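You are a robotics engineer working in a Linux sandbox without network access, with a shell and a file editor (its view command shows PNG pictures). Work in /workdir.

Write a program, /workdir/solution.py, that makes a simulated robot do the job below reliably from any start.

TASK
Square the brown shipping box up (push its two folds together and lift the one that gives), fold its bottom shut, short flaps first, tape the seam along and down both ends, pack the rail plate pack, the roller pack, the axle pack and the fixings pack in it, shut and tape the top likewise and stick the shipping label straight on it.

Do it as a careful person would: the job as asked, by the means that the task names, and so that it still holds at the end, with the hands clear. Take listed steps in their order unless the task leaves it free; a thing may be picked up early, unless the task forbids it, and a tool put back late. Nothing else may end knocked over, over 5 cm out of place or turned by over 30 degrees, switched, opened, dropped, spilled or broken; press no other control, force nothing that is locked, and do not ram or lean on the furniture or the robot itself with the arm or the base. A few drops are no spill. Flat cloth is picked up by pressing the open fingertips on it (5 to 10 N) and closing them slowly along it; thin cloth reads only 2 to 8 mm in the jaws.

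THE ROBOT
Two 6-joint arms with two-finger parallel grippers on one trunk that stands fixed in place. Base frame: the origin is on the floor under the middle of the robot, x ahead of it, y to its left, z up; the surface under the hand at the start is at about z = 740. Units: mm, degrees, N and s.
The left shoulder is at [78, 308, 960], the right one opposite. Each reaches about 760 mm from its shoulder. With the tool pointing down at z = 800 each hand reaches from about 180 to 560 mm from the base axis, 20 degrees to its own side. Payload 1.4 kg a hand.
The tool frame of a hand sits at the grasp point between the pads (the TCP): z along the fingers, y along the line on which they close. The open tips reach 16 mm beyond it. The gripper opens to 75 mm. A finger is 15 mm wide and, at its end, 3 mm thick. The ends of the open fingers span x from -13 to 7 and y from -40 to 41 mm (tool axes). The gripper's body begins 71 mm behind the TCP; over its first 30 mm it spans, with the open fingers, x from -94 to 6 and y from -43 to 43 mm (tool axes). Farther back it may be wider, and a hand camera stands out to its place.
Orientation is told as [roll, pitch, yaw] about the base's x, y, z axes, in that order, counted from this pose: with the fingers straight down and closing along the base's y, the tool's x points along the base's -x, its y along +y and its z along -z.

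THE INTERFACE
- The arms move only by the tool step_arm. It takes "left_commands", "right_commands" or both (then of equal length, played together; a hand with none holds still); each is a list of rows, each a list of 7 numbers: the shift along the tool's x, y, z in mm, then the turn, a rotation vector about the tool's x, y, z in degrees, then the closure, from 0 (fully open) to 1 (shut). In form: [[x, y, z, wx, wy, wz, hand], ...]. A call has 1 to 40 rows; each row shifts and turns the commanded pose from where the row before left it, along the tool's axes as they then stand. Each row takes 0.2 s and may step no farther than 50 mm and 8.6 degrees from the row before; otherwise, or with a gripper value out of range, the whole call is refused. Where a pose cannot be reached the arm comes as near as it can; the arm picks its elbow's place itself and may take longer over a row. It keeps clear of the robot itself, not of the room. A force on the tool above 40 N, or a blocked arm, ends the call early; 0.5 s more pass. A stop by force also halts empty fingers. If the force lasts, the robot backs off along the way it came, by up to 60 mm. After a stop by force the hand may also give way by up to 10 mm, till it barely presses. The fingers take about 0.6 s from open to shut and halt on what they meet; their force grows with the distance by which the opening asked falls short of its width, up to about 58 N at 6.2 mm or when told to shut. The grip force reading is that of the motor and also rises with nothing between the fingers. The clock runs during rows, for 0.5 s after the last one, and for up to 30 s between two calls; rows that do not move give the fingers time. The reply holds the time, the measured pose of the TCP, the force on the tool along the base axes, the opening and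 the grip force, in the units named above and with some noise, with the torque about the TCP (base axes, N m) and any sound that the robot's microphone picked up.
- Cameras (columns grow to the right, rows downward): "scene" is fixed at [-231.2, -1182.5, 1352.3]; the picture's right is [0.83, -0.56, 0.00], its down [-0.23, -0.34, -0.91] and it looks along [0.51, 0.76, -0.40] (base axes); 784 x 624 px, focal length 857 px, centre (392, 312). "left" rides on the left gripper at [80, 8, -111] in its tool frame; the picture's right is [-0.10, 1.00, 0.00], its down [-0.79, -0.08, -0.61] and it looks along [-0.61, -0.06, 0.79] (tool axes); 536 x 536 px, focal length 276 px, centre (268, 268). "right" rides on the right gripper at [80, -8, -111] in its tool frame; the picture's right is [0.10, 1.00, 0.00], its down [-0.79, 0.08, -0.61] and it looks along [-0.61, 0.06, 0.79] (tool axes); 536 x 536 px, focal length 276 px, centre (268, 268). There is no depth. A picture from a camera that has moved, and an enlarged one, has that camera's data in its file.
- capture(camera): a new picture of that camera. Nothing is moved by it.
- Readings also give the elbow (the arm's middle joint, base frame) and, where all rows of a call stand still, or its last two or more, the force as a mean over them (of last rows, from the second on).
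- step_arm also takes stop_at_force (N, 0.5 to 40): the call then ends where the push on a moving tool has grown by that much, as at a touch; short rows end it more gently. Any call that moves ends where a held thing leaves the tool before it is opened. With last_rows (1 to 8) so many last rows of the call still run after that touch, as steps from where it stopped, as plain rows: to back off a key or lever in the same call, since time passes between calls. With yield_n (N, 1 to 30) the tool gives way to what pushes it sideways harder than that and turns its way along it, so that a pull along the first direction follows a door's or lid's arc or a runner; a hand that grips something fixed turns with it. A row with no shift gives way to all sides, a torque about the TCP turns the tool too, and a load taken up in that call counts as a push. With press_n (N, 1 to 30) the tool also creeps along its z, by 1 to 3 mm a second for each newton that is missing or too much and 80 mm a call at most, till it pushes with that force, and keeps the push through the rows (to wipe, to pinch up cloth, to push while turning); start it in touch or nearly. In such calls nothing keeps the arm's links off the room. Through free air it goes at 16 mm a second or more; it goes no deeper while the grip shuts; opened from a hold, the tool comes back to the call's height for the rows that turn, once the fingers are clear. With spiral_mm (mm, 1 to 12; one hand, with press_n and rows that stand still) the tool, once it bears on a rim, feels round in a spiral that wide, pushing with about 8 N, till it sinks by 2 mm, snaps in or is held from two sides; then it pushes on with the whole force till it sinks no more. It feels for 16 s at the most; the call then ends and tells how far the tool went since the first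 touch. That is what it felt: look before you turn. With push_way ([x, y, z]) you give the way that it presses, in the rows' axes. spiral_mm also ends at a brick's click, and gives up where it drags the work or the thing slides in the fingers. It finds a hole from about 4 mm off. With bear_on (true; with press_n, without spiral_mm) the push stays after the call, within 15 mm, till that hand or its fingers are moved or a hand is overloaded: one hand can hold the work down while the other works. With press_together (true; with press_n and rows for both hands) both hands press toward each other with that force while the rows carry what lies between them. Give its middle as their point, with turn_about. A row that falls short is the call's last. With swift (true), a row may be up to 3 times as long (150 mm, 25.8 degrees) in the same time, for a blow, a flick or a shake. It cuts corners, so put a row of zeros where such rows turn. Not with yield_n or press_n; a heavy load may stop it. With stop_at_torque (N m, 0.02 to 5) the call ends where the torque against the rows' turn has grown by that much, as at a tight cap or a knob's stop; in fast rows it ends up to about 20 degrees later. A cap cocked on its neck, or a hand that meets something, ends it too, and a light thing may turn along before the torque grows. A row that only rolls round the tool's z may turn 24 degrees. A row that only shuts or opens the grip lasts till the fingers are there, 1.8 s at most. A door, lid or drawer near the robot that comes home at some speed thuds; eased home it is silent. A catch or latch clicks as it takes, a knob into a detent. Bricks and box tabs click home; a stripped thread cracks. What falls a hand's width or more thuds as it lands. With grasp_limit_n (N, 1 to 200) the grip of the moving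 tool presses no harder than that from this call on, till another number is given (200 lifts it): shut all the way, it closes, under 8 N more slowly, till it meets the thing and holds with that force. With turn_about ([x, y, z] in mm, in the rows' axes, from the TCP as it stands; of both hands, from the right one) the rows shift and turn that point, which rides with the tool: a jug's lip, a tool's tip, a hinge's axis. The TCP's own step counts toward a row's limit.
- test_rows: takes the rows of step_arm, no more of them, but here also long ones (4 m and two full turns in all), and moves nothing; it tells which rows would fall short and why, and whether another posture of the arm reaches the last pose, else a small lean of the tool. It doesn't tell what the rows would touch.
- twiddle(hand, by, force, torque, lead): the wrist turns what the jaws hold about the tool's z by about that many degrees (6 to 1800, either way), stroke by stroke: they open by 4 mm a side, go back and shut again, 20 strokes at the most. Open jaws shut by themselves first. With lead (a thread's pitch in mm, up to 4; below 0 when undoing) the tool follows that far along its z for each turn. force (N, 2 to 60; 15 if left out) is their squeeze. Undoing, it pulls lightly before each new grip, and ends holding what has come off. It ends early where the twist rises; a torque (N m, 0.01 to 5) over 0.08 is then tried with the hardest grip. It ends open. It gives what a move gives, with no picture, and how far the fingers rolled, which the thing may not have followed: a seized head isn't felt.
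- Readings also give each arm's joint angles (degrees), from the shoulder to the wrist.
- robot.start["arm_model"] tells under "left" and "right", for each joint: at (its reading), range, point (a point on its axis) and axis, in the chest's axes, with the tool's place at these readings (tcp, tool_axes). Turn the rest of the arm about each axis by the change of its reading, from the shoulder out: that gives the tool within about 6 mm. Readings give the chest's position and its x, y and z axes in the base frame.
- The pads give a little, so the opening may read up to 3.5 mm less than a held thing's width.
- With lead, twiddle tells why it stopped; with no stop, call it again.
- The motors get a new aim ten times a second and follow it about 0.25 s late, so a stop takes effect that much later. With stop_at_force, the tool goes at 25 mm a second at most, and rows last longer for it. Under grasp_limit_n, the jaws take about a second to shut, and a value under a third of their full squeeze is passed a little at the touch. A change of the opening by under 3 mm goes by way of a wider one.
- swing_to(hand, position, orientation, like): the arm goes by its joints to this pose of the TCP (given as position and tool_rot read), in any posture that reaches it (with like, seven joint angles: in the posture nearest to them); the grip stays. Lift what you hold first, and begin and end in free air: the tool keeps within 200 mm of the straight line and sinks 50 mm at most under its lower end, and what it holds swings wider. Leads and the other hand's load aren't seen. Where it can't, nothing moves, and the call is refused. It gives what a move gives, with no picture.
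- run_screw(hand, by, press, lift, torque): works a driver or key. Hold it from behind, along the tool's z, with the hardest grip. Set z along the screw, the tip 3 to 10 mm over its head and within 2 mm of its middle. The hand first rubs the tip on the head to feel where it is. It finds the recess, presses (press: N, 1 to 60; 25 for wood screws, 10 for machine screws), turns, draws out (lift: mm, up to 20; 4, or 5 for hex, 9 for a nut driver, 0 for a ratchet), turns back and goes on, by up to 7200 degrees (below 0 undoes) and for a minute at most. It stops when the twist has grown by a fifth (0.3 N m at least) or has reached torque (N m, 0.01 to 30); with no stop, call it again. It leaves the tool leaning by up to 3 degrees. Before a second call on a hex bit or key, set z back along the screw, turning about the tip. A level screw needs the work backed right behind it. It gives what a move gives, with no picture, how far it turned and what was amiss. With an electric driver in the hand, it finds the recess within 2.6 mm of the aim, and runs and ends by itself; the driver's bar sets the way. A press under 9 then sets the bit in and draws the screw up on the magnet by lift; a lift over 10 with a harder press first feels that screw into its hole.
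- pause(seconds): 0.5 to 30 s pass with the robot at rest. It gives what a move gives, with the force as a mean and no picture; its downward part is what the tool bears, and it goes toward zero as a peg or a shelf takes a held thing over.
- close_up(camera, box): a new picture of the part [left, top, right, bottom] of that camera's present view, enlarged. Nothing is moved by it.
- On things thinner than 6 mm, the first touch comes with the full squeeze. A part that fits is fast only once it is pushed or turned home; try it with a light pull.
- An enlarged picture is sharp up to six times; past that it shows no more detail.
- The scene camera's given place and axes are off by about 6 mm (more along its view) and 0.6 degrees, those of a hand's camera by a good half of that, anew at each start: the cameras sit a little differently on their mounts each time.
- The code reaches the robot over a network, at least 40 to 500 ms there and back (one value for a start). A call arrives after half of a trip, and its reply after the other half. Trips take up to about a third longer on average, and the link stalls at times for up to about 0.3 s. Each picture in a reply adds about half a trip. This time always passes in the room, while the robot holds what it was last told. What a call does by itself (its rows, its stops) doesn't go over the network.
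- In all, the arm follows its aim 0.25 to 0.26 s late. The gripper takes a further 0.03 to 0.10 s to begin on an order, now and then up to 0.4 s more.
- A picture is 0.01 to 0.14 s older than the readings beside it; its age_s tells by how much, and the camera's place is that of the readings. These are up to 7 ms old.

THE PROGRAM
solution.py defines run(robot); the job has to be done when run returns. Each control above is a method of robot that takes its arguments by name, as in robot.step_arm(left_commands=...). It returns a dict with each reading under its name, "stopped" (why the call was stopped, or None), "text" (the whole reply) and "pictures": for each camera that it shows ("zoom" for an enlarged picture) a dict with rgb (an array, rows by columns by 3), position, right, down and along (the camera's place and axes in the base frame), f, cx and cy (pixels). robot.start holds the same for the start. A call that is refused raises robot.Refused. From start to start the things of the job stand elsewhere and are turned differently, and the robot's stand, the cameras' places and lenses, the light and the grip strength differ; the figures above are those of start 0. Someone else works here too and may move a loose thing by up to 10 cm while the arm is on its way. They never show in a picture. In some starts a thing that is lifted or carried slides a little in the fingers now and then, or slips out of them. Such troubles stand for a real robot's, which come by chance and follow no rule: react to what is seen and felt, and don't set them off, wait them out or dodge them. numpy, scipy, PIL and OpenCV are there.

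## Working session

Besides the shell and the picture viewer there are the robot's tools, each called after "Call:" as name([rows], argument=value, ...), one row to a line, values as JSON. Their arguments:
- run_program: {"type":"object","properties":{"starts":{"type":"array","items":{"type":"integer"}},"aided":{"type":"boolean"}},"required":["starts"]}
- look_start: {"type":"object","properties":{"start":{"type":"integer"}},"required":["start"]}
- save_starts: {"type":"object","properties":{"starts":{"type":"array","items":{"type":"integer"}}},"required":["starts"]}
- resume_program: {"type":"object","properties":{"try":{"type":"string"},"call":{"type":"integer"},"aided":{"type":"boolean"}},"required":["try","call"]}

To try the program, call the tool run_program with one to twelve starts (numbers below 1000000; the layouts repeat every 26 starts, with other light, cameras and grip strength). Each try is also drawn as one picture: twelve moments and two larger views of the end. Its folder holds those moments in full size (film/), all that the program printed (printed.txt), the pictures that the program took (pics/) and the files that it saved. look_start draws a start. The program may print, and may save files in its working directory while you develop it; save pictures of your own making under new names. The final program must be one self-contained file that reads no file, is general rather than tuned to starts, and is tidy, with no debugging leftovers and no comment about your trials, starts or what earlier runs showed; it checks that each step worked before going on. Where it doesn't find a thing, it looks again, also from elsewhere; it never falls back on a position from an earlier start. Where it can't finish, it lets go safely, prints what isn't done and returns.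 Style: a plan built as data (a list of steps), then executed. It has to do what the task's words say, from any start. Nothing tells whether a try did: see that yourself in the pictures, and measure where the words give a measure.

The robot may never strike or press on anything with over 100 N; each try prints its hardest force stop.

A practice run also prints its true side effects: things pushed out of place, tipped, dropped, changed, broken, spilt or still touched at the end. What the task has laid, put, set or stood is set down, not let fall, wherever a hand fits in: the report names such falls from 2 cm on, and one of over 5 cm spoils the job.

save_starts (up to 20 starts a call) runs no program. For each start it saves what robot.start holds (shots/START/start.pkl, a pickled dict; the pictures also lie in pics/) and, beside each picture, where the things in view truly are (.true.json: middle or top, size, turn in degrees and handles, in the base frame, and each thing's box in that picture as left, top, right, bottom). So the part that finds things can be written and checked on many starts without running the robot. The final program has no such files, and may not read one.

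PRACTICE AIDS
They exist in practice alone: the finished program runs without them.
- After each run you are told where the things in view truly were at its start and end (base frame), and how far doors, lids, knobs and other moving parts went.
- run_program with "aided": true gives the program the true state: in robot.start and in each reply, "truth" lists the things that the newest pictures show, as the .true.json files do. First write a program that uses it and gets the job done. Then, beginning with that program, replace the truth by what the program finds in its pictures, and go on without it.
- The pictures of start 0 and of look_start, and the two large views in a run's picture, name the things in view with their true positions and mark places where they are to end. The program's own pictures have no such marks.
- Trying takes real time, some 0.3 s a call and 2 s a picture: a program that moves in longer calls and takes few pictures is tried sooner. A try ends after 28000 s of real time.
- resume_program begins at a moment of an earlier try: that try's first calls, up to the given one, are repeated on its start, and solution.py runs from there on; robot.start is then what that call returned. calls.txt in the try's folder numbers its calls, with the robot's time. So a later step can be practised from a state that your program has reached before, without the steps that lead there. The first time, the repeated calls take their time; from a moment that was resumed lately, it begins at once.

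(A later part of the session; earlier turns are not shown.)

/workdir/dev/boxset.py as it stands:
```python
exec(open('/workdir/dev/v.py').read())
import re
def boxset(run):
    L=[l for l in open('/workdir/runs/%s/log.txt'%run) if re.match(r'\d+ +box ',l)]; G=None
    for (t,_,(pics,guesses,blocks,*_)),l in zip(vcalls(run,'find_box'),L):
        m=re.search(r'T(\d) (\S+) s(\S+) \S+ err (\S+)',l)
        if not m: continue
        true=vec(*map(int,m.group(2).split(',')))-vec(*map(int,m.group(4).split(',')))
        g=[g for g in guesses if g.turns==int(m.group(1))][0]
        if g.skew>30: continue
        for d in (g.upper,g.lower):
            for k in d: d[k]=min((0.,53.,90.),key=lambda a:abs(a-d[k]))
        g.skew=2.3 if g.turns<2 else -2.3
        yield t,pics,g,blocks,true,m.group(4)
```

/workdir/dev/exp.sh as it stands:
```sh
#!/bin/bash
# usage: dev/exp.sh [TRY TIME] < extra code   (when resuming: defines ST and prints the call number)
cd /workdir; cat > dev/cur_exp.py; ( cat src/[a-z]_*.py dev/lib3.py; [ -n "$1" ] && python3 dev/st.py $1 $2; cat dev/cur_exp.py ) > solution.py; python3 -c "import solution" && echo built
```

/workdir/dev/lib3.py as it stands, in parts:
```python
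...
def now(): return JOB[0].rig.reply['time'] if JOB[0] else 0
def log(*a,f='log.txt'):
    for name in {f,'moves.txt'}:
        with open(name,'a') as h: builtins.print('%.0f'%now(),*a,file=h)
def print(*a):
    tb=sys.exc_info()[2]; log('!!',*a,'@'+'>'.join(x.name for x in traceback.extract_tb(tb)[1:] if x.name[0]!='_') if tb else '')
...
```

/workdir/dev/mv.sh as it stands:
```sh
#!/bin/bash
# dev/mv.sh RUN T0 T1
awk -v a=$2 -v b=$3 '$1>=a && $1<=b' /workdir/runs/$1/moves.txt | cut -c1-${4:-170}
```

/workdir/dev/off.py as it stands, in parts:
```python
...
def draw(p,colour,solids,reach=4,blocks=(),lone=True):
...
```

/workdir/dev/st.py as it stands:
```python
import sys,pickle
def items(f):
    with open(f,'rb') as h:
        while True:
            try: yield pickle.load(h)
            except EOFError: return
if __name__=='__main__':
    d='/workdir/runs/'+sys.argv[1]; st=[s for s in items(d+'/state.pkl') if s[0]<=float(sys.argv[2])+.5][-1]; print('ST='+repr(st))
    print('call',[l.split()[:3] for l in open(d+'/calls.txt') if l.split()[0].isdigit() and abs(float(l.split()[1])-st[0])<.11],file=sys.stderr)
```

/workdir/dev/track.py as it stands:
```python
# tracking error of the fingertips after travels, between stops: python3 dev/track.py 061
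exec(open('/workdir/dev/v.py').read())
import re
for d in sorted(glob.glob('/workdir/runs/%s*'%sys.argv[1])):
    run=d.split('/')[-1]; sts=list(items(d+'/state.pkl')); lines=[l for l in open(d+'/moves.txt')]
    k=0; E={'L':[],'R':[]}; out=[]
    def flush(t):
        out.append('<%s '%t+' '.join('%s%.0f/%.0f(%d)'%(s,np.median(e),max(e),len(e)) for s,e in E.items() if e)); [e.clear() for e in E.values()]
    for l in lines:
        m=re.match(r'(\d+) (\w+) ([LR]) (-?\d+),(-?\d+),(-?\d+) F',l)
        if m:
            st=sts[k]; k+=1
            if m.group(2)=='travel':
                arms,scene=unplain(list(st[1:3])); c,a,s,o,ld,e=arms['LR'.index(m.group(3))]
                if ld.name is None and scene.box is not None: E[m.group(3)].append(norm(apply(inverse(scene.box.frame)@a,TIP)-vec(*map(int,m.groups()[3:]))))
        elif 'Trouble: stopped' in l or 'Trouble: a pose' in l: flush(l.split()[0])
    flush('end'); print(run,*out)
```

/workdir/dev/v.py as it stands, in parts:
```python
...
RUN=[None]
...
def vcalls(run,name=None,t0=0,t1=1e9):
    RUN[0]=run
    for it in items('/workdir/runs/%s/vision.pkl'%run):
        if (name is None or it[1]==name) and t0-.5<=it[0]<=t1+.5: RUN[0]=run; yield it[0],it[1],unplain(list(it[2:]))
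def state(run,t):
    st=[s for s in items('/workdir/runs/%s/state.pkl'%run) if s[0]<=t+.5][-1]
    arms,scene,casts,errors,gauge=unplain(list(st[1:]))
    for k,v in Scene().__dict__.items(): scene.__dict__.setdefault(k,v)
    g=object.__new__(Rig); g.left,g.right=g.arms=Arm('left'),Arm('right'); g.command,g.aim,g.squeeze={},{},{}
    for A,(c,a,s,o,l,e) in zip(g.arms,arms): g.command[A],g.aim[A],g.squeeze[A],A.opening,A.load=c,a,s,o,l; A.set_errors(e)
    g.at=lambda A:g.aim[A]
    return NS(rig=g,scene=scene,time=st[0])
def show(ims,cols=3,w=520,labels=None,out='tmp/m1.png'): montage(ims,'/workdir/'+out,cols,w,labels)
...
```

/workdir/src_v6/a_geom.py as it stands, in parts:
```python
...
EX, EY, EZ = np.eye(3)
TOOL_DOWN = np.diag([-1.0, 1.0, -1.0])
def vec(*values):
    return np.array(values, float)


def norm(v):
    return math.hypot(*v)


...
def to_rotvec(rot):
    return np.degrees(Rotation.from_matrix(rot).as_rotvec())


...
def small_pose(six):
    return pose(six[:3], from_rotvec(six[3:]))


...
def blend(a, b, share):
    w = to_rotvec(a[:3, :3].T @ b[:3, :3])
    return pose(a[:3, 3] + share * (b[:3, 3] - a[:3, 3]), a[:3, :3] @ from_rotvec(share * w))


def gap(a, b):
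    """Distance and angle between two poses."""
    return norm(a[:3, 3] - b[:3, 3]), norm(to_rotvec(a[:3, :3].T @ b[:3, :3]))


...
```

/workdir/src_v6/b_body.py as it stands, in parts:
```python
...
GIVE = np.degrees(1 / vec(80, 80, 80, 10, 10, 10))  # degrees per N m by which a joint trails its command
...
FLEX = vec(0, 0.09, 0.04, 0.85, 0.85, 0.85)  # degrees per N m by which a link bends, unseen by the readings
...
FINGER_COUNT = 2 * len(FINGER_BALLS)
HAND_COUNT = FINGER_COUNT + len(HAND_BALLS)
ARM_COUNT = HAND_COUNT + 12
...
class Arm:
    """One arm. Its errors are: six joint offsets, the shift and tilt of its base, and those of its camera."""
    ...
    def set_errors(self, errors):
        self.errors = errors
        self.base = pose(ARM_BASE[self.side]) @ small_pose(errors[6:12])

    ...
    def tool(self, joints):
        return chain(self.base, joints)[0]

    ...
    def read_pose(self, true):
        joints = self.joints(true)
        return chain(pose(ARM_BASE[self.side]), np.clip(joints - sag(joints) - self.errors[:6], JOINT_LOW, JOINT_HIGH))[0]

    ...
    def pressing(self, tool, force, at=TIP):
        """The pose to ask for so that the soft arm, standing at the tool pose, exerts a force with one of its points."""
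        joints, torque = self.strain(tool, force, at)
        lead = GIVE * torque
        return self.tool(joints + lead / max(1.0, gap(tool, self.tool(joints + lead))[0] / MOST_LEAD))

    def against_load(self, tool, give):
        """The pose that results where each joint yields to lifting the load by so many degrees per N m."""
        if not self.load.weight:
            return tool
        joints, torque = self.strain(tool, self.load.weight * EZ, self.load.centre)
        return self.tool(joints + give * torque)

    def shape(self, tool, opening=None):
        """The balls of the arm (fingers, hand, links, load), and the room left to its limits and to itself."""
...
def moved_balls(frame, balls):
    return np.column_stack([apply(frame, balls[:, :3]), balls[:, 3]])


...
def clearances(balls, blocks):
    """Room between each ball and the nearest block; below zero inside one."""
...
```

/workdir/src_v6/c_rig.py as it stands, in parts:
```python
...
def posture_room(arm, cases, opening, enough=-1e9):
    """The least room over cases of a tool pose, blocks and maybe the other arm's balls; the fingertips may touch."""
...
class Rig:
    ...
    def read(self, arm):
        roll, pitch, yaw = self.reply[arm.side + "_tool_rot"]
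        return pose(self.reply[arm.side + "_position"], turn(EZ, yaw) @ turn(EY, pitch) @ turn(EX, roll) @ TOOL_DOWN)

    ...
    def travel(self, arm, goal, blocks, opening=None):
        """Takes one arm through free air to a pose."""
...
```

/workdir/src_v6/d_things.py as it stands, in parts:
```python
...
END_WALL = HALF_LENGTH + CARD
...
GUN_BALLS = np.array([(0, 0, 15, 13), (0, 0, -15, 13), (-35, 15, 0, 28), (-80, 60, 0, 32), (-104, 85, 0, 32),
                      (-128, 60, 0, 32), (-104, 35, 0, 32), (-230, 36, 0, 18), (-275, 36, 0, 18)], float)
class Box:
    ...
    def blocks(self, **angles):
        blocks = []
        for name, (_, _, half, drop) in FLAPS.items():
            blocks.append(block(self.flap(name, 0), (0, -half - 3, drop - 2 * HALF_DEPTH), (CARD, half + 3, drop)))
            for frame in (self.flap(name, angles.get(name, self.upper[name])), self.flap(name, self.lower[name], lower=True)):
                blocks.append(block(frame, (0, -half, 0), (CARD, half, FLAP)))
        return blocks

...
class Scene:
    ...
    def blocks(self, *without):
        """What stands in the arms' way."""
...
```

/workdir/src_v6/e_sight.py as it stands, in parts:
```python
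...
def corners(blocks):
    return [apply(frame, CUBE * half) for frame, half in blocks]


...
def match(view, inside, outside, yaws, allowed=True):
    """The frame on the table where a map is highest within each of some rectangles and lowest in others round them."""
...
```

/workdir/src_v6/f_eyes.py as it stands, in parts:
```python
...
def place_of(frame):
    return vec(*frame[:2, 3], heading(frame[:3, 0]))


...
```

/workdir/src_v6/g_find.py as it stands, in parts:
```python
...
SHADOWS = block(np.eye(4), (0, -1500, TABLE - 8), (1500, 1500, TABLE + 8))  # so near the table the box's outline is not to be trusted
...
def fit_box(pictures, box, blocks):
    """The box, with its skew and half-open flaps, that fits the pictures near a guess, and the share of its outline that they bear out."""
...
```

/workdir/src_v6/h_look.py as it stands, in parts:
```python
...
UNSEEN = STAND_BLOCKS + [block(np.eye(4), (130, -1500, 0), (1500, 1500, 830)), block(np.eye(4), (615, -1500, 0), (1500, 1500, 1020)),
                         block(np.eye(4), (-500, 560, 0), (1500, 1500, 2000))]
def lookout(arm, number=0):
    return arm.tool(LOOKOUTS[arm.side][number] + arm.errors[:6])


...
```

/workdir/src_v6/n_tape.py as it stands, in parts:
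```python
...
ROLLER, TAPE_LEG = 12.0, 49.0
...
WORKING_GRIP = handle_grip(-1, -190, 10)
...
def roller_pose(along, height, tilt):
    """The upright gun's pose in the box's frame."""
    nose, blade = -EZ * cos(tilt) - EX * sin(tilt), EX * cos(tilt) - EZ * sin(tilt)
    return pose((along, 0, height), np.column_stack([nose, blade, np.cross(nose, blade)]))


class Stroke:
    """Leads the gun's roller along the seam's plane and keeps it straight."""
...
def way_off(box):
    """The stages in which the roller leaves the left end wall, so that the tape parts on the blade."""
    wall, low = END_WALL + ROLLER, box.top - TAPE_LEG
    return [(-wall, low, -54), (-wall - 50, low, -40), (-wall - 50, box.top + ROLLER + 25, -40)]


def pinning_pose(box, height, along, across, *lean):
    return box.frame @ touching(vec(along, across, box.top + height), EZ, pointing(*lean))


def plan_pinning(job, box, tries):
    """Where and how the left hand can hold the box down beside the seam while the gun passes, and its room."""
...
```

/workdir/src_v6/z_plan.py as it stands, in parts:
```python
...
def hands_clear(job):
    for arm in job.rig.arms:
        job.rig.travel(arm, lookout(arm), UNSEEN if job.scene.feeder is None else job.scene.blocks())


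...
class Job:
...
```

```bash
cd /workdir
dev/exp.sh <<'E'
def run(robot):
    job=Job(robot); g=job.rig; hands_clear(job)
    def loop(A,tag):
        out=[]
        for n in (1,3,2,0):
            g.travel(A,lookout(A,n),UNSEEN); R=g.read(A); C=g.command[A]
            out.append('%s|%s'%((R[:3,3]-C[:3,3]).round(1),to_rotvec(R[:3,:3]@C[:3,:3].T).round(1)))
        log(tag,*out)
    def swing(A,C):
        t=now(); before=g.read(A)
        g.reply=robot.swing_to(hand=A.side,position=[float(v) for v in C[:3,3]],orientation=[float(v) for v in Rotation.from_matrix(C[:3,:3]@TOOL_DOWN).as_euler('xyz',degrees=True)],like=g.reply[A.side+'_joint angles'])
        g.command[A]=C; log('swing',now()-t,gap(before,C),gap(g.read(A),C),g.reply['text'][:400].replace('\n',' / '))
    A=g.left; loop(A,'base'); loop(A,'base'); C=g.command[A]
    swing(A,C); loop(A,'after')
    g.command[A]=g.command[A]@small_pose(vec(5,0,0,3,3,0)); loop(A,'wrong')
    swing(A,C); loop(A,'after')
E
```

```text
built
```

Call:
run_program(starts=[2], aided=true)

```text
start 2: the program ran to its end; ended at 77 s after 25 calls; force stops 0; side effects: none; picture: runs/062_start2/film.png
truly, at the start (base frame, mm): brown shipping box middle [428.0, -150.0, 742.0], turned -75.0 degrees; rail plate pack middle [421.0, 72.0, 754.0], turned 174.0 degrees; brown shipping box inside top [385.0, -162.0, 828.0], turned -75.0 degrees; roller pack middle [397.0, 161.0, 755.0], turned 19.0 degrees; axle pack middle [502.0, 164.0, 751.0], turned 88.0 degrees; fixings pack middle [419.0, 299.0, 757.0], turned 63.0 degrees; shipping label middle [655.0, 160.0, 815.0], turned -70.0 degrees; brown shipping box left bottom flap middle [332.0, -140.0, 749.0], turned to 0.0 degrees (shut 90.0, open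 0.0); brown shipping box front bottom flap middle [338.0, -175.0, 742.0], turned to 0.0 degrees (shut 90.0, open 0.0); brown shipping box left wall middle [419.0, -116.0, 749.0], turned to 2.0 degrees (shut 90.0, open 0.0); brown shipping box left top flap middle [506.0, -93.0, 749.0], turned to 0.0 degrees (shut 90.0, open 0.0); brown shipping box front top flap middle [519.0, -126.0, 742.0], turned to 0.0 degrees (shut 90.0, open 0.0); brown shipping box back bottom flap middle [382.0, -339.0, 752.0], turned to 0.0 degrees (shut 90.0, open 0.0); brown shipping box back wall middle [473.0, -314.0, 752.0], turned to 178.0 degrees (shut 90.0, open 0.0); brown shipping box right bottom flap middle [395.0, -372.0, 745.0], turned to -0.0 degrees (shut 90.0, open 0.0); brown shipping box right wall middle [482.0, -348.0, 745.0], turned to 2.0 degrees (shut 90.0, open 0.0)
truly, at the end (base frame, mm): brown shipping box middle [428.0, -150.0, 742.0], turned -75.0 degrees; rail plate pack middle [421.0, 72.0, 754.0], turned 174.0 degrees; brown shipping box inside top [385.0, -162.0, 828.0], turned -75.0 degrees; roller pack middle [397.0, 161.0, 755.0], turned 19.0 degrees; axle pack middle [502.0, 164.0, 751.0], turned 88.0 degrees; fixings pack middle [419.0, 299.0, 757.0], turned 63.0 degrees; shipping label middle [655.0, 160.0, 815.0], turned -70.0 degrees; brown shipping box back bottom flap middle [382.0, -339.0, 752.0], turned to 0.0 degrees (shut 90.0, open 0.0); brown shipping box right bottom flap middle [395.0, -372.0, 745.0], turned to -0.0 degrees (shut 90.0, open 0.0); brown shipping box back wall middle [473.0, -314.0, 752.0], turned to 178.0 degrees (shut 90.0, open 0.0); brown shipping box right wall middle [482.0, -348.0, 745.0], turned to 2.0 degrees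 (shut 90.0, open 0.0); red tape gun middle [512.0, -561.0, 769.0], turned -10.0 degrees
truly, parts that move: brown shipping box left bottom flap turns from 90 (shut) to 0 (open) degrees: 0 at the start, 0 to 0 on the way, 0 at the end; brown shipping box front bottom flap turns from 90 (shut) to 0 (open) degrees: 0 at the start, 0 to 0 on the way, 0 at the end; brown shipping box left wall turns from 90 (shut) to 0 (open) degrees: 2 at the start, 2 to 2 on the way, 2 at the end; brown shipping box left top flap turns from 90 (shut) to 0 (open) degrees: 0 at the start, 0 to 0 on the way, 0 at the end; brown shipping box front top flap turns from 90 (shut) to 0 (open) degrees: 0 at the start, 0 to 0 on the way, 0 at the end; brown shipping box back bottom flap turns from 90 (shut) to 0 (open) degrees: 0 at the start, 0 to 0 on the way, 0 at the end; brown shipping box back wall turns from 90 (shut) to 0 (open) degrees: 178 at the start, 178 to 178 on the way, 178 at the end; brown shipping box right bottom flap turns from 90 (shut) to 0 (open) degrees: -0 at the start, -0 to -0 on the way, -0 at the end
```

```bash
cd /workdir && cat runs/062*/log.txt
```

```text
21 base [ 0.5 -1.2 -0.8]|[0.1 0.6 0.1] [-3.  -0.2 -1.1]|[0.4 0.2 0.1] [ 0.5 -0.7 -0.5]|[ 0.1 -0.1 -0.5] [-0.1 -0.  -0.1]|[-0.3 -0.1  0.5]
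34 base [ 0.3  0.3 -1.1]|[-0.1  0.4  0.2] [-0.9 -0.5  1.3]|[0.3 0.1 0.1] [ 0.5 -0.7 -1.6]|[ 0.2 -0.3 -0.4] [-0.3 -1.1 -1.6]|[-0.2  0.   0.2]
35 swing 0.8000000000000043 (2.023541169381065, 0.2929267973660755) (1.1200173351375207, 0.236257942002756) time: 35.1 / left_position: [344.5, 259.0, 1107.8] / left_tool_rot: [-0.2, -22.0, -7.8] / left_wrist_force: [-0.8, -0.2, -0.6] / left_wrist_torque: [-0.02, -0.04, 0.01] / left_width: 74.9 / left_finger_force: 0.2 / left_joint angles: [8.1, -0.5, 0.0, 75.1, 83.3, 89.9, 0.3] / left_elbow: [77.0, 297.9, 1224.0] / right_position: [322.4, -422.1, 1107.6] / right_tool_rot: [0.2, -21.6, -25.3] / right_wrist_force: [0.1, -0.8,
49 after [ 1.4 -1.2 -0.3]|[-0.1  0.2  0.1] [-0.9  0.4 -0.5]|[0.2 0.2 0. ] [ 0.8 -0.8 -1.4]|[ 0.3 -0.2 -0.4] [ 0.  -1.  -0.7]|[-0.4 -0.   0.2]
63 wrong [ 5.  -1.9 -7.8]|[ 2.4 -3.   1.3] [3.2 2.8 7.3]|[ 2.4 -3.1  1.2] [ 8.8  0.5 -2.1]|[ 2.7 -3.6  0.8] [ 3.9 -1.4  0.4]|[ 2.1 -3.3  1.5]
64 swing 0.8000000000000043 (4.183466844616331, 4.212289336172706) (0.8052411459190876, 0.2975284939011919) time: 63.6 / left_position: [343.8, 259.6, 1108.6] / left_tool_rot: [-0.1, -22.2, -7.9] / left_wrist_force: [-0.3, -0.9, 0.1] / left_wrist_torque: [-0.01, -0.03, -0.01] / left_width: 74.9 / left_finger_force: 0.1 / left_joint angles: [8.0, -0.7, 0.0, 75.2, 83.4, 90.0, 0.1] / left_elbow: [76.0, 298.1, 1224.0] / right_position: [322.2, -422.3, 1107.9] / right_tool_rot: [0.2, -21.7, -25.3] / right_wrist_force: [-0.2, 1.0,
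77 after [ 1.   0.5 -0.8]|[0.2 0.5 0.3] [-1.5 -0.7 -0.7]|[0.5 0.1 0.1] [ 0.4 -0.3 -1.2]|[ 0.3 -0.2 -0.4] [ 0.  -1.2 -1.1]|[-0.5 -0.1  0.4]
```

```bash
cd /workdir && grep -h " pin " runs/06[01]*/log.txt | awk '{print $3,$4}' | tr '\n' ';'; echo; grep " pin " runs/061_start{43,67}/log.txt; cat > tmp/t3.py <<'E'
exec(open('/workdir/dev/v.py').read())
import re
def near(a,b):
    D=np.linalg.norm(a[:,None,:3]-b[:,:3],axis=2)-a[:,3:]-b[:,3]; i,j=np.unravel_index(D.argmin(),D.shape); return '%d(%d,%d)'%(D.min(),i,j)
for d in sorted(glob.glob('/workdir/runs/061*')):
    run=d.split('/')[-1]; L=open(d+'/moves.txt').read().splitlines()
    for i,l in enumerate(L):
        if re.match(r'\d+ roll_tape R .* L ',l):
            t=float([x for x in L[:i] if ' roll R' in x][-1].split()[0]); j=state(run,t); g=j.rig; box=j.scene.box; st=Stroke(j)
            pin=[float(v) for v in [x for x in L[:i] if ' pin ' in x][-1].split()[3].split(',')]
            P=pinning_pose(box,0,*pin); W=[st.tool(*s) for s in way_off(box)]; W=[W[0],W[1],blend(W[1],W[2],.5),W[2]]
            nom={A:Arm(A.side) for A in g.arms}
            for A in nom.values(): A.set_errors(np.zeros(18))
            lc=nom[g.left].shape(g.left.read_pose(g.left.pressing(P,-12*EZ)),0)[0]
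            print(run,t,'true',*[near(g.left.shape(P,0)[0],g.right.shape(w)[0][:ARM_COUNT]) for w in W],'cmd',*[near(lc,nom[g.right].shape(g.right.read_pose(g.right.against_load(w,GIVE+FLEX)),20)[0]) for w in W],'FAIL'*('out of reach' in L[i+1]))
print(FINGER_COUNT,HAND_COUNT)
E
python3 tmp/t3.py; dev/mv.sh 061_start67 1008 1016
```

```text
28 -84,71,36,-48,1;28 -84,72,48,-35,-87;28 -90,73,45,-34,-85;28 -84,73,45,-32,-86;28 -90,72,44,-32,-85;29 -40,68,29,-31,-74;22 -90,76,44,-48,-3;22 -90,76,50,-43,18;21 -90,74,50,-44,23;22 -90,76,50,-42,16;21 -90,74,50,-44,23;27 -90,74,50,-43,15;27 -90,74,50,-34,-86;24 -90,74,47,-41,13;28 -67,72,26,-47,11;27 -90,73,50,-35,-86;27 -90,76,50,-33,-86;27 -90,76,26,-48,3;27 -90,75,50,-48,22;0 -90,72,40,-27,46;27 -90,73,50,-42,17;24 -90,76,41,-48,3;28 -87,76,30,-42,0;23 -90,75,50,-40,18;23 -90,76,50,-29,-85;27 -83,74,44,-48,2;27 -88,74,50,-41,19;27 -90,76,50,-34,-89;21 -90,76,50,-39,23;23 -88,76,50,-29,-85;26 -90,74,50,-42,19;29 -44,70,34,-33,-76;23 -90,76,48,-28,-83;19 -90,76,42,-37,28;-1 -90,62,48,-37,37;
runs/061_start43/log.txt:1273   pin 27 -90,75,50,-48,22
runs/061_start43/log.txt:2035   pin 0 -90,72,40,-27,46
runs/061_start67/log.txt:383   pin 19 -90,76,42,-37,28
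runs/061_start67/log.txt:951   pin -1 -90,62,48,-37,37
061_start43 1348.0 true 82(35,17) 61(35,16) 50(35,16) 56(35,16) cmd 64(35,16) 52(35,16) 59(35,23) 72(35,23) 
061_start43 2108.0 true 89(36,29) 69(36,16) 38(35,16) 12(35,16) cmd 63(31,3) 41(35,16) 14(35,16) 9(35,16) FAIL
061_start44 515.0 true 59(36,16) 56(35,16) 48(35,16) 51(35,10) cmd 64(36,16) 69(35,10) 59(35,2) 61(35,2) 
061_start44 729.0 true 67(36,16) 65(35,16) 61(35,10) 55(35,6) cmd 76(36,16) 69(35,2) 58(35,2) 63(35,2) 
061_start45 511.0 true 80(36,16) 65(35,16) 45(35,16) 41(35,16) cmd 68(35,17) 48(35,16) 46(35,16) 56(35,23) 
061_start45 1058.0 true 64(25,0) 85(37,23) 65(36,16) 46(35,16) cmd 79(30,3) 64(36,16) 47(35,16) 27(35,16) 
061_start47 552.0 true 78(36,16) 67(35,16) 57(35,16) 63(35,16) cmd 76(36,16) 72(35,16) 70(35,6) 72(35,2) 
061_start50 455.0 true 84(36,16) 72(36,16) 53(35,16) 46(35,16) cmd 75(36,16) 59(35,16) 51(35,16) 58(35,23) 
061_start50 945.0 true 73(25,0) 85(37,16) 68(36,16) 56(35,16) cmd 90(37,16) 72(36,16) 60(36,16) 40(35,16) 
061_start51 443.0 true 79(36,16) 66(36,16) 46(35,16) 39(35,16) cmd 72(36,16) 58(35,16) 55(35,16) 64(35,23) 
061_start51 867.0 true 65(25,0) 80(37,16) 62(36,16) 48(35,16) cmd 83(37,16) 67(36,16) 55(35,16) 38(35,16) 
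061_start64 478.0 true 88(36,16) 75(36,16) 57(35,16) 50(35,16) cmd 84(36,16) 66(35,16) 57(35,16) 62(35,23) 
061_start64 704.0 true 87(25,1) 87(35,16) 81(35,16) 74(35,2) cmd 88(35,17) 80(35,16) 76(35,6) 76(35,2) 
061_start64 1157.0 true 61(25,0) 71(37,16) 53(36,16) 41(36,16) cmd 72(25,0) 68(36,16) 52(36,16) 26(35,16) 
061_start67 444.0 true 70(35,17) 48(35,16) 39(35,16) 45(35,23) cmd 54(35,16) 43(35,16) 48(35,23) 63(35,23) 
061_start67 1012.0 true 89(35,17) 61(35,17) 30(35,16) 12(35,16) cmd 60(35,17) 31(35,16) 16(35,16) 17(35,23) FAIL
18 28
1008 roll R -140,4,84 F-1,1,-4 
1010 roll R -135,2,81 F-4,1,-3 L -97,62,106 F1,-2,12  heard: rip
1011 roll R -135,0,69 F-4,0,-3 L -97,62,107 F1,-1,13 
1012 roll R -135,-1,54 F-5,0,-3 L -97,62,106 F1,0,12 | t89/89/90/90 heard: rip
1015 roll_tape R -177,-9,112 F-1,-2,-8 L -96,62,107 F0,-1,12 
1015 !! text right hand out of reach, approached as far as the arm can: row 9 (row 9: the arm would meet the other arm; short by 5.0 mm and 0.0 degrees)
1015 !! Trouble: a pose was out of reach @tape_seam>roll_tape_on>move
1015 == let_go (1455)
1015 let_go L -96,62,107 F-1,-1,13 R -177,-9,112 F1,-1,-7 
1015 !! text right hand out of reach, approached as far as the arm can: row 1 (row 1: the arm would meet the other arm; short by 29.0 mm and 4.0 degrees)
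1015 !! Trouble: a pose was out of reach @let_go>move
1015 == let_go (1456)
1016 let_go L -96,62,107 F0,-1,12 R -177,-9,112 F0,0,-7 
1016 !! text right hand out of reach, approached as far as the arm can: row 1 (row 1: the arm would meet the other arm; short by 30.0 mm and 4.0 degrees)
1016 !! Trouble: a pose was out of reach @let_go>move
1016 !! Not done: tape the top; stick the label on; see that the label is straight; put the tape gun back; take the hands clear 
```

```bash
cd /workdir && cat > tmp/t4.py <<'E'
exec(open('/workdir/dev/v.py').read())
J=[state(r,t) for r,t in (('061_start43',2108),('061_start67',1012),('061_start64',1157),('061_start44',729),('061_start51',443))]
print([place_of(j.scene.box.frame).round() for j in J])
for st in ([(50,0,-40),(50,86,-40)],[(50,0,-40),(75,50,-40)],[(50,0,-40),(90,15,-40)],[(50,0,-40),(90,15,-25)],[(50,0,-35),(75,50,-20)],[(50,0,-35),(50,86,-15)]):
    def way_off(box):
        wall, low = END_WALL + ROLLER, box.top - TAPE_LEG
        return [(-wall, low, -54)]+[(-wall-a,low+b,c) for a,b,c in st]
    out=[]
    for j in J:
        box=j.scene.box; R=j.rig.right; bl=j.scene.blocks('gun')
        r=min(posture_room(R,[(box.frame@roller_pose(*s)@WORKING_GRIP,bl)],20) for s in way_off(box)[1:])
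        gr=min(clearances(moved_balls(box.frame@roller_pose(*s),GUN_BALLS),bl).min() for s in way_off(box)[1:])
        out.append('%d/%d/%d'%(plan_pinning(j,box,100)[1],r,gr))
    print(st,*out)
E
python3 tmp/t4.py
```

```text
[array([ 449., -143.,  -62.]), array([ 487., -130.,  -58.]), array([ 364., -149.,  -62.]), array([ 378., -145.,  -56.]), array([ 387., -139.,  -58.])]
[(50, 0, -40), (50, 86, -40)] 3/49/44 -1/47/44 10/9/44 27/9/44 16/19/45
[(50, 0, -40), (75, 50, -40)] 11/49/44 6/47/44 14/0/44 21/-2/44 8/8/45
[(50, 0, -40), (90, 15, -40)] 16/49/44 13/47/44 19/-5/44 21/-9/44 13/2/45
[(50, 0, -40), (90, 15, -25)] 25/49/44 27/47/44 27/9/44 27/9/44 28/19/45
[(50, 0, -35), (75, 50, -20)] 27/49/41 27/47/41 27/17/41 28/20/41 27/27/41
[(50, 0, -35), (50, 86, -15)] 24/49/41 27/47/41 27/17/41 28/20/41 27/27/41
```

```bash
cd /workdir && cat dev/strokes.py | head -5; python3 dev/strokes.py 061 -8 _ | cut -c1-200; dev/mv.sh 061_start64 478 600 110 | grep -v "travel\|== see\|pack"
```

```text
# compact print of tape strokes: python3 dev/strokes.py RUNGLOB FROM TO (indices in the stroke)
import sys,glob,re
a,b=(int(x) if x!='_' else None for x in sys.argv[2:4])
for d in sorted(glob.glob('/workdir/runs/%s*'%sys.argv[1])):
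    S=[]
t43 1295 -100,-3,195* -121,-2,195* -141,0,181 -139,6,171 -139,3,166 -112,-18,166 -107,-11,152 -107,-11,137 S
t43 2056 -101,-3,112* -122,-1,111* -141,1,100 -140,5,88 -140,3,85 -136,0,82* -135,-1,71 -135,-2,54*
t44 472 -105,0,200* -148,4,176* -151,0,180 -138,-2,171 -138,-1,166 -110,-14,173 -103,-10,157 -103,-8,138 S
t44 688 -104,-1,200* -142,2,181* -149,1,182 -138,0,172 -138,-1,166 -135,-5,163* -135,-4,156 -135,-2,139* S
t45 461 -103,-2,198* -146,3,178* -151,2,178 -140,0,169 -137,0,166 -112,-15,167* -105,-12,159 -105,-10,138
t45 1014 -103,-1,114* -145,1,92* -152,3,97 -140,1,85 -140,-1,82 -133,-6,82* -133,-2,74 -133,-2,54* S
t47 510 -100,-2,198* -122,-1,197* -141,0,182 -137,4,168 -137,1,166 -134,-2,165* -133,-2,156 -133,-2,138* S
t50 412 -101,-4,198* -122,0,197* -144,1,182 -138,1,169 -137,-1,167 -122,-6,168* -120,-7,154 -120,-6,139
t50 904 -101,-3,113* -142,2,98* -149,0,98 -139,-1,86 -138,-2,82 -132,-4,83* -132,-3,72 -132,-3,54* S
t51 401 -101,-1,199* -142,3,182* -149,1,178 -137,-1,168 -136,-2,166 -131,-6,167* -113,-10,157 -112,-7,140
t51 828 -101,-4,115* -145,4,94* -149,-1,97 -136,-1,84 -135,-1,83 -132,-3,82* -132,-4,71 -132,-3,56* S
t64 435 -101,-4,198* -120,-2,198* -143,2,183 -139,4,166 -139,1,166 -111,-17,174 -106,-11,152 -105,-12,139 S
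t64 664 -101,-3,197* -120,-3,197* -142,4,184 -139,4,168 -139,1,167 -135,-2,165* -135,-2,154 -135,-1,139* S
t64 1118 -101,-1,115* -123,1,114* -143,1,100 -138,2,86 -138,-1,82 -134,-2,83* -134,-3,70 -134,-2,55* S
t67 400 -100,-4,196* -120,-3,196* -142,2,184 -140,5,171 -140,1,166 -131,-4,166* -131,-5,155 -131,-3,138*
t67 969 -100,-2,112* -122,-2,112* -141,1,102 -139,9,94 -140,4,84 -135,2,81* -135,0,69 -135,-1,54*
478 roll R -105,-12,139 F-2,-1,-4 L -92,77,191 F2,-1,12 | 441,-136,876,-35
480 roll_tape R -180,4,215 F1,-1,-7 L -92,75,192 F0,0,11  heard: snap
482 roll_tape L -91,76,218 F3,2,0 
496 lay_gun_d R 361,10,30 F-4,-2,-3 
497 lay_gun_d R 350,-185,14 F0,0,0 
499 jaws R 349,-186,14 F0,1,0 
501 lay_gun_d R 347,-196,87 F0,0,-1 
501   gun 3 599,-442,40 err 2,-2,0 q0.94/1.8
515   box 3 T1 441,-136,-35 s1 90,90,90,90 err 0,0,0 q0.86/1.3 W88 b93/91/90/90 t0/?/?/0
515   taped 2 False
515   taped 5 False
524   taped 5 False
528   taped 8 False
538   taped 11 False
549   taped 14 False
549 !! Trouble: the tape does not run along the whole seam and down both ends @tape_seam
549 == let_go (894)
550 let_go L -205,328,354 F1,0,0 R 268,-380,302 F-2,0,0 | b93/?/90/?
556 == look_again (899)
556   box 3 T1 441,-136,-35 s1 90,90,90,90 err 0,0,0 q0.89/1.6 W88 b93/91/90/90 t?/?/?/0
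556   gun 3 597,-439,41 err 1,0,1 q0.91/2.4
556 == carry_box [[   0.5    0.8    0.   380. ]
571   box 2 T1 441,-135,-34 s1 90,90,90,90 err 0,0,1 q0.82/1.7 W88 b93/91/90/90 t0/0/?/?
574 carry_box L -124,0,140 F-7,0,0 R 126,2,131 F8,0,0 | t0/0/?/0 439,-133,876,-34
578 carry_box L -153,-1,164 F-6,2,0 R 75,-93,153 F7,-2,-2 | t0/0/?/? r96 386,-149,888,-54
579 carry_box L -147,-5,158 F-9,3,3 R 81,-91,151 F6,-2,6 | r94 390,-154,886,-54
582 carry_box L -195,17,134 F1,-1,1 R 115,-109,142 F-1,1,2 | r102 404,-175,899,-54
582   box 2 NONE q0.15/6.0 []
582   box 3 NONE q0.13/3.2 []
590   box 3 T1 394,-172,-48 s1 90,90,90,90 err 2,1,0 q0.89/1.4 W88 b93/91/90/90 t?/0/?/1
590 == tape_seam (943)
598   box 3 T1 394,-173,-49 s1 90,90,90,90 err 1,1,0 q0.90/1.2 W88 b93/91/90/90 t0/0/0/1
598   taped 2 False
598   taped 5 False
```

```bash
cd /workdir && awk '$1>=610 && $1<=740' runs/061_start47/log.txt | grep "box \|!!" | cut -c1-110; grep -n "^def draw" -A12 dev/off.py; sed -n 100,194p src/e_sight.py
```

```text
616   box 3 T1 398,-21,-90 s1 90,90,90,90 err 4,-1,-1 q0.96/1.6 W87 b91/91/90/90 t0/0/?/0
622   box 3 T1 398,-21,-90 s1 90,90,90,90 err 4,-1,-1 q0.91/1.9 W87 b91/91/90/90 t0/0/?/0
635   box 3 T2 392,-21,-91 s-1 0,0,0,0 err 2,0,0 q0.59/1.7 W87 b89/90/90/90 t0/0/0/0
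648   box 3 T2 391,-20,-89 s-2 0,0,0,0 err 1,0,2 q0.84/1.5 W87 b89/90/90/90 t0/0/0/0
656   box 3 T2 397,-20,-84 s-2 0,0,0,0 err 2,1,2 q0.89/1.6 W87 b?/90/90/90 t0/0/0/0
661   box 3 T2 405,-18,-75 s-1 0,0,0,0 err 10,3,10 q0.60/2.5 W87 b?/90/90/90 t0/0/0/0
661 !! Trouble: the box is no longer where it was @turn_box>carry_box>expect_box
670   box 3 T2 398,-23,-86 s-2 0,0,0,0 err 4,-2,-1 q0.89/2.5 W87 b?/90/90/90 t0/0/?/0
670 == turn_box 3 (1020)
686   box 2 NONE q0.62/4.1 []
686   box 3 NONE q0.52/2.6 []
686 !! Trouble: the box is not to be seen @turn_box>carry_box>expect_box>see_box>seek
695   box 3 T2 397,-22,-86 s-1 0,0,0,0 err 3,-1,-1 q0.91/2.4 W87 b?/90/90/90 t0/0/?/0
695 == turn_box 3 (1049)
711   box 2 T2 405,-21,-76 s-2 0,0,0,0 err 11,0,9 q0.61/4.2 W87 b?/90/90/90 t0/0/0/0
711 !! Trouble: the box is no longer where it was @turn_box>carry_box>expect_box
719   box 3 T2 399,-21,-86 s-2 0,0,0,0 err 4,-1,0 q0.90/2.4 W87 b?/90/90/90 t0/0/?/0
719 == turn_box 3 (1076)
735   box 2 NONE q0.62/4.3 []
735   box 3 NONE q0.52/2.6 []
735 !! Trouble: the box is not to be seen @turn_box>carry_box>expect_box>see_box>seek
10:def draw(p,colour,solids,reach=4,blocks=(),lone=True):
11-    im=np.clip(p.rgb[...,::-1],0,255).astype(np.uint8).copy()
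12-    o=Outline(p,colour,solids,reach,blocks,lone,0,np.zeros(2))
13-    for s in solids:
14-        uv,d=p.project(s)
15-        if d.min()>20: cv2.polylines(im,[cv2.convexHull(np.int32(uv*16))],True,(255,255,0),1,cv2.LINE_AA,4)
16-    for e in o.edges[:len(o.scale)]: cv2.circle(im,(int(round(e[0])),int(round(e[1]))),1,(0,0,255),-1)
17-    return im
18-
19-def ready(n):
20-    g,eyes,views,TR,D=load_survey(f'runs/056_start{n}/survey.pkl')
21-    try:
22-        E,eyes.errors,F,eyes.casts=pickle.load(open(f'tmp/cal{n}.pkl','rb'))

    for yaw in yaws:
        u, v = x * cos(yaw) + y * sin(yaw), y * cos(yaw) - x * sin(yaw)
        within, around = (np.array([(u > a) & (v > b) & (u < c) & (v < d) for a, b, c, d in areas]) for areas in (inside, outside))
        high, seen = np.min([mean(area) for area in within], axis=0)
        contrast = np.nan_to_num(high - mean(around.any(axis=0) & ~within.any(axis=0))[0]) * (1 + seen) * allowed
        at = np.unravel_index(np.argmax(contrast), contrast.shape)
        if contrast[at] > best[0]:
            best = contrast[at], flat_pose(MAP_X[at], MAP_Y[at], TABLE, yaw)
    return best[1]


class Outline:
    """Points along the outline of some convex solids in a picture, and the edges of a colour found near them."""

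    def __init__(self, picture, colour, solids, reach, blocks, lone, play, shift):
        pixels, depth = picture.project(np.vstack(solids))
        self.picture, self.play = picture, play * (1 + depth.mean() / 350)
        cover, marks, first = np.zeros(picture.rgb.shape[:2], np.uint8), [], 0
        for solid in solids if depth.min() > 20 else []:
            ring = first + cv2.convexHull(np.float32(pixels[first:first + len(solid)]), returnPoints=False).ravel()
            cv2.fillConvexPoly(cover, np.int32(np.round(pixels[ring])), 1)
            for a, b in zip(ring, np.roll(ring, -1)):
                count = round(norm(solid[a - first] - solid[b - first]) / 8)
                marks += [(a, b, (k + 0.5) / count) for k in range(count)]
            first += len(solid)
        marks = np.reshape(marks, (-1, 3))
        self.ends, self.shares = marks[:, :2].astype(int), marks[:, 2:]
        self.normals = (pixels[self.ends[:, 1]] - pixels[self.ends[:, 0]])[:, ::-1] * (1, -1)
        self.normals /= np.linalg.norm(self.normals, axis=1)[:, None] + 1e-9
        points = self.points(solids)
        self.edges, depth = picture.project(points)
        self.scale, self.expected = depth / picture.focal, 0
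        if len(marks):
            self.keep(picture.sees(points, blocks) & (sample(cover, self.edges + 2.5 * self.normals) == 0))
            self.expected = len(self.edges)
        if self.expected:
            self.edges += self.play * shift / self.scale[:, None]
            self.seek(colour, reach, lone)

    def points(self, solids):
        ends = np.vstack(solids)[self.ends]
        return ends[:, 0] + self.shares * (ends[:, 1] - ends[:, 0])

    def keep(self, which):
        self.ends, self.shares, self.normals, self.edges, self.scale = (
            values[which] for values in (self.ends, self.shares, self.normals, self.edges, self.scale))

    def seek(self, colour, reach, lone):
        """Moves each point across the outline to where the colour falls off; lone tells that it does not go on beyond."""
        reaches = np.maximum(reach / self.scale, 2.5)[:, None]
        steps = np.arange(-int(min(reaches.max(), 120)) - 4, int(min(reaches.max(), 120)) + 4.1, 0.5)
        lines, aside = self.edges[:, None] + steps[:, None] * self.normals[:, None], (self.normals[:, ::-1] * (1, -1))[:, None]
        rgb, mask = (np.mean([sample(image, lines + k * aside) for k in (-2, -1, 0, 1, 2)], axis=0)
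                     for image in (self.picture.rgb, self.picture.mask(colour)))
        key = rgb @ COLOURS[colour][4]
        fall = sum(np.roll(key, k, axis=1) - np.roll(key, -k, axis=1) for k in (1, 2)) / 2
        merit = fall * np.roll(mask, 5, axis=1) * (1 - 0.75 * lone * np.roll(mask, -6, axis=1)) * np.clip(2 - 2 * (steps / reaches) ** 2, 0, 1)
        best = np.argmax(merit, axis=1)[:, None]
        peak = np.take_along_axis(fall, best, axis=1)
        weights = np.maximum(fall - 0.5 * peak, 0) * (np.abs(steps - steps[best]) < 2.1) + 1e-9
        self.edges = self.edges + self.normals * (weights @ steps / weights.sum(axis=1))[:, None]
        self.keep((peak[:, 0] > 6) & (merit.max(axis=1) > 2.5))

    def misfit(self, solids):
        return np.sum((self.picture.project(self.points(solids))[0] - self.edges) * self.normals, axis=1) * self.scale


def fit(pictures, colour, shape, guess, spread, reaches, blocks=(), lone=True, play=True):
    """Adjusts the numbers that make a shape till its outline lies on the edges of its colour; with play the pictures may shift against each other.

    Gives the numbers, the share of the outline that is borne out, and how unsure each number is."""
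    guess, spread, count = np.array(guess, float), np.array(spread, float), len(guess)
    change = np.zeros(count + 2 * len(pictures))

    def misfits(change):
        solids = shape(guess + change[:count] * spread)
        return np.concatenate([[]] + [outline.misfit(solids) for outline in outlines]) + shifts @ change[count:]

    for reach in reaches:
        outlines = [Outline(picture, colour, shape(guess + change[:count] * spread), reach, blocks, lone, play and len(pictures) > 1, shift)
                    for picture, shift in zip(pictures, change[count:].reshape(-1, 2))]
        grain = np.maximum(np.concatenate([[]] + [outline.scale for outline in outlines]), 1)
        shifts = block_diag(np.zeros((0, 0)), *(outline.normals * outline.play for outline in outlines))
        off, step = misfits(change), np.zeros(len(change))
        slopes = np.column_stack([(misfits(change + 0.01 * axis) - off) * 100 for axis in np.eye(count, len(change))] + [shifts])
        for _ in range(8):
            weights = 1 / (1 + ((off + slopes @ step) / np.maximum(reach / 4, grain)) ** 2) / (4 * grain ** 2 + reach ** 2 / 4)
            firmness = (slopes.T * weights) @ slopes + np.eye(len(change))
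            step = -np.linalg.solve(firmness, (slopes.T * weights) @ off + change)
        change += step
    borne = np.sum(np.abs(misfits(change)) < 1.5 + grain) / max(12, sum(outline.expected for outline in outlines))
    return guess + change[:count] * spread, borne, spread * np.sqrt(np.diag(np.linalg.inv(firmness))[:count])
```

```bash
cd /workdir && cat > tmp/t5.py <<'E'
exec(open('/workdir/dev/v.py').read())
t,_,(pics,gs,bl)=list(vcalls('061_start47','find_box',661,661))[0]
ims=[draw(p,'card',corners(gs[0].blocks()),10,[*bl,SHADOWS]) for p in pics]
b,q=fit_box(pics,gs[0],bl); print(place_of(gs[0].frame),place_of(b.frame),q)
ims+=[draw(p,'card',corners(gs[0].blocks()),50,[*bl,SHADOWS]) for p in pics]
show(ims,3,460)
E
python3 tmp/t5.py; cat dev/boxeval.py
```

```text
[396.6 -19.8 -83.7] [405.  -17.5 -74.4] 0.6013513513513513
exec(open('/workdir/dev/boxset.py').read())
if os.environ.get('X'): exec(os.environ['X'])
ALL=[]
for run in sys.argv[1:]:
    out=[];E=[]
    for t,pics,g,blocks_,true,old in boxset(run):
        if t>900: break
        g=g.moved(flat_pose(true[0]+4,true[1]-4,TABLE,true[2]+2)); g.skew=0
        b,borne=fit_box(pics,g,blocks_); e=place_of(b.frame)-true
        E.append([*e,borne,getattr(b,'unsure',0),t,g.turns]); out.append(''.join(camera_name(p.arm)[0] for p in pics))
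    E=np.array(E); m=np.median(E[:,:3],axis=0); E[:,:2]-=m[:2]; ALL.append(E)
    print(run[-2:],len(E),'med',I(m),'rms',np.sqrt((E[:,:3]**2).mean(0)),' '.join('%d:T%d%s(%s q%.2f u%.1f)'%(e[5],e[6],o,I(e[:3]),e[3],e[4]) for e,o in zip(E,out) if max(abs(e[:3]))>5.5 or e[3]<.7)[:420])
E=np.vstack(ALL); print('ALL rms',np.sqrt((E[:,:3]**2).mean(0)).round(2).tolist(),'unsure pct',np.percentile(E[:,4],(50,90,99)))
```

View /workdir/tmp/m1.png

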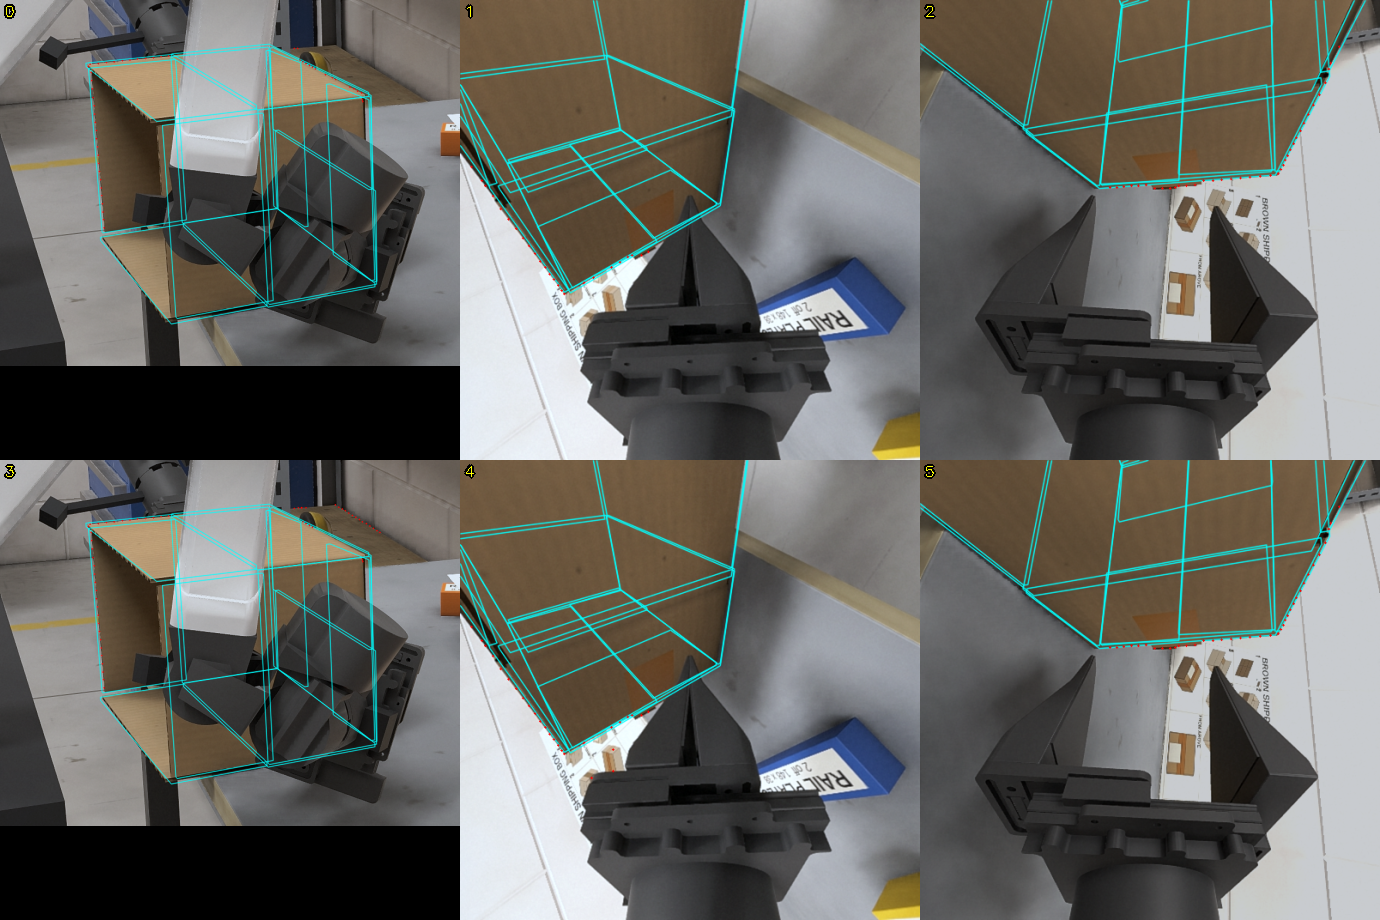

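```bash
cd /workdir && for d in runs/05[789]* runs/06[01]*; do grep -A2 "^[0-9]* square_bo L -12.* R [23]" $d/moves.txt | grep squeeze | awk '{split($4,a,",");split($7,b,","); printf "%d,%d:%d %s%s ", b[1],b[3],sqrt((b[1]+122)^2+b[3]^2),$8,($10~/^W/?$10:"")} END{print ""}'; done | sed 's/F\([0-9]*\),[-0-9]*,[-0-9]*/F\1/g' | paste - - -
```

```text
280,21:402 F13W8 232,120:373 F5W46 	274,26:396 F16W10 231,119:372 F4W46 228,124:371 F4W52 95,156:267 F2W101 	281,20:403 F13 260,126:402 F10 
275,20:397 F13 257,124:398 F9 		280,21:402 F13 261,126:403 F10 
276,19:398 F12W8 230,119:371 F6W46 	283,22:405 F13 260,132:404 F8 	283,22:405 F11 263,127:405 F11 277,22:399 F10 259,125:400 F8 
279,24:401 F18W9 237,117:377 F5W45 		272,28:394 F20W11 232,117:372 F5W45 
273,29:396 F22W11 233,118:374 F5W45 	276,26:398 F18W10 233,118:374 F5W45 	275,26:397 F13 258,125:400 F9 227,122:369 F4W52 100,151:268 F2W99 
270,26:392 F17W10 229,117:369 F5W46 	276,24:398 F18W9 233,118:374 F5W45 	276,28:398 F13 229,119:370 F2W47 
274,28:396 F15W11 230,118:371 F4W46 	273,26:395 F18 257,123:398 F8 274,27:396 F16W11 231,120:372 F3W46 	276,29:399 F19W11 234,118:375 F4W45 
271,27:393 F16W10 230,118:371 F5W45 		294,2:416 F-2,-3,0 7,0:129 (left 273,25:395 F15W11 227,121:369 F2W48 
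	275,29:398 F14W11 232,118:373 F5W46 	272,25:394 F16W10 231,115:371 F5W44 
274,26:396 F16 256,124:397 F9 	274,25:396 F17W9 230,119:371 F5W45 	
```

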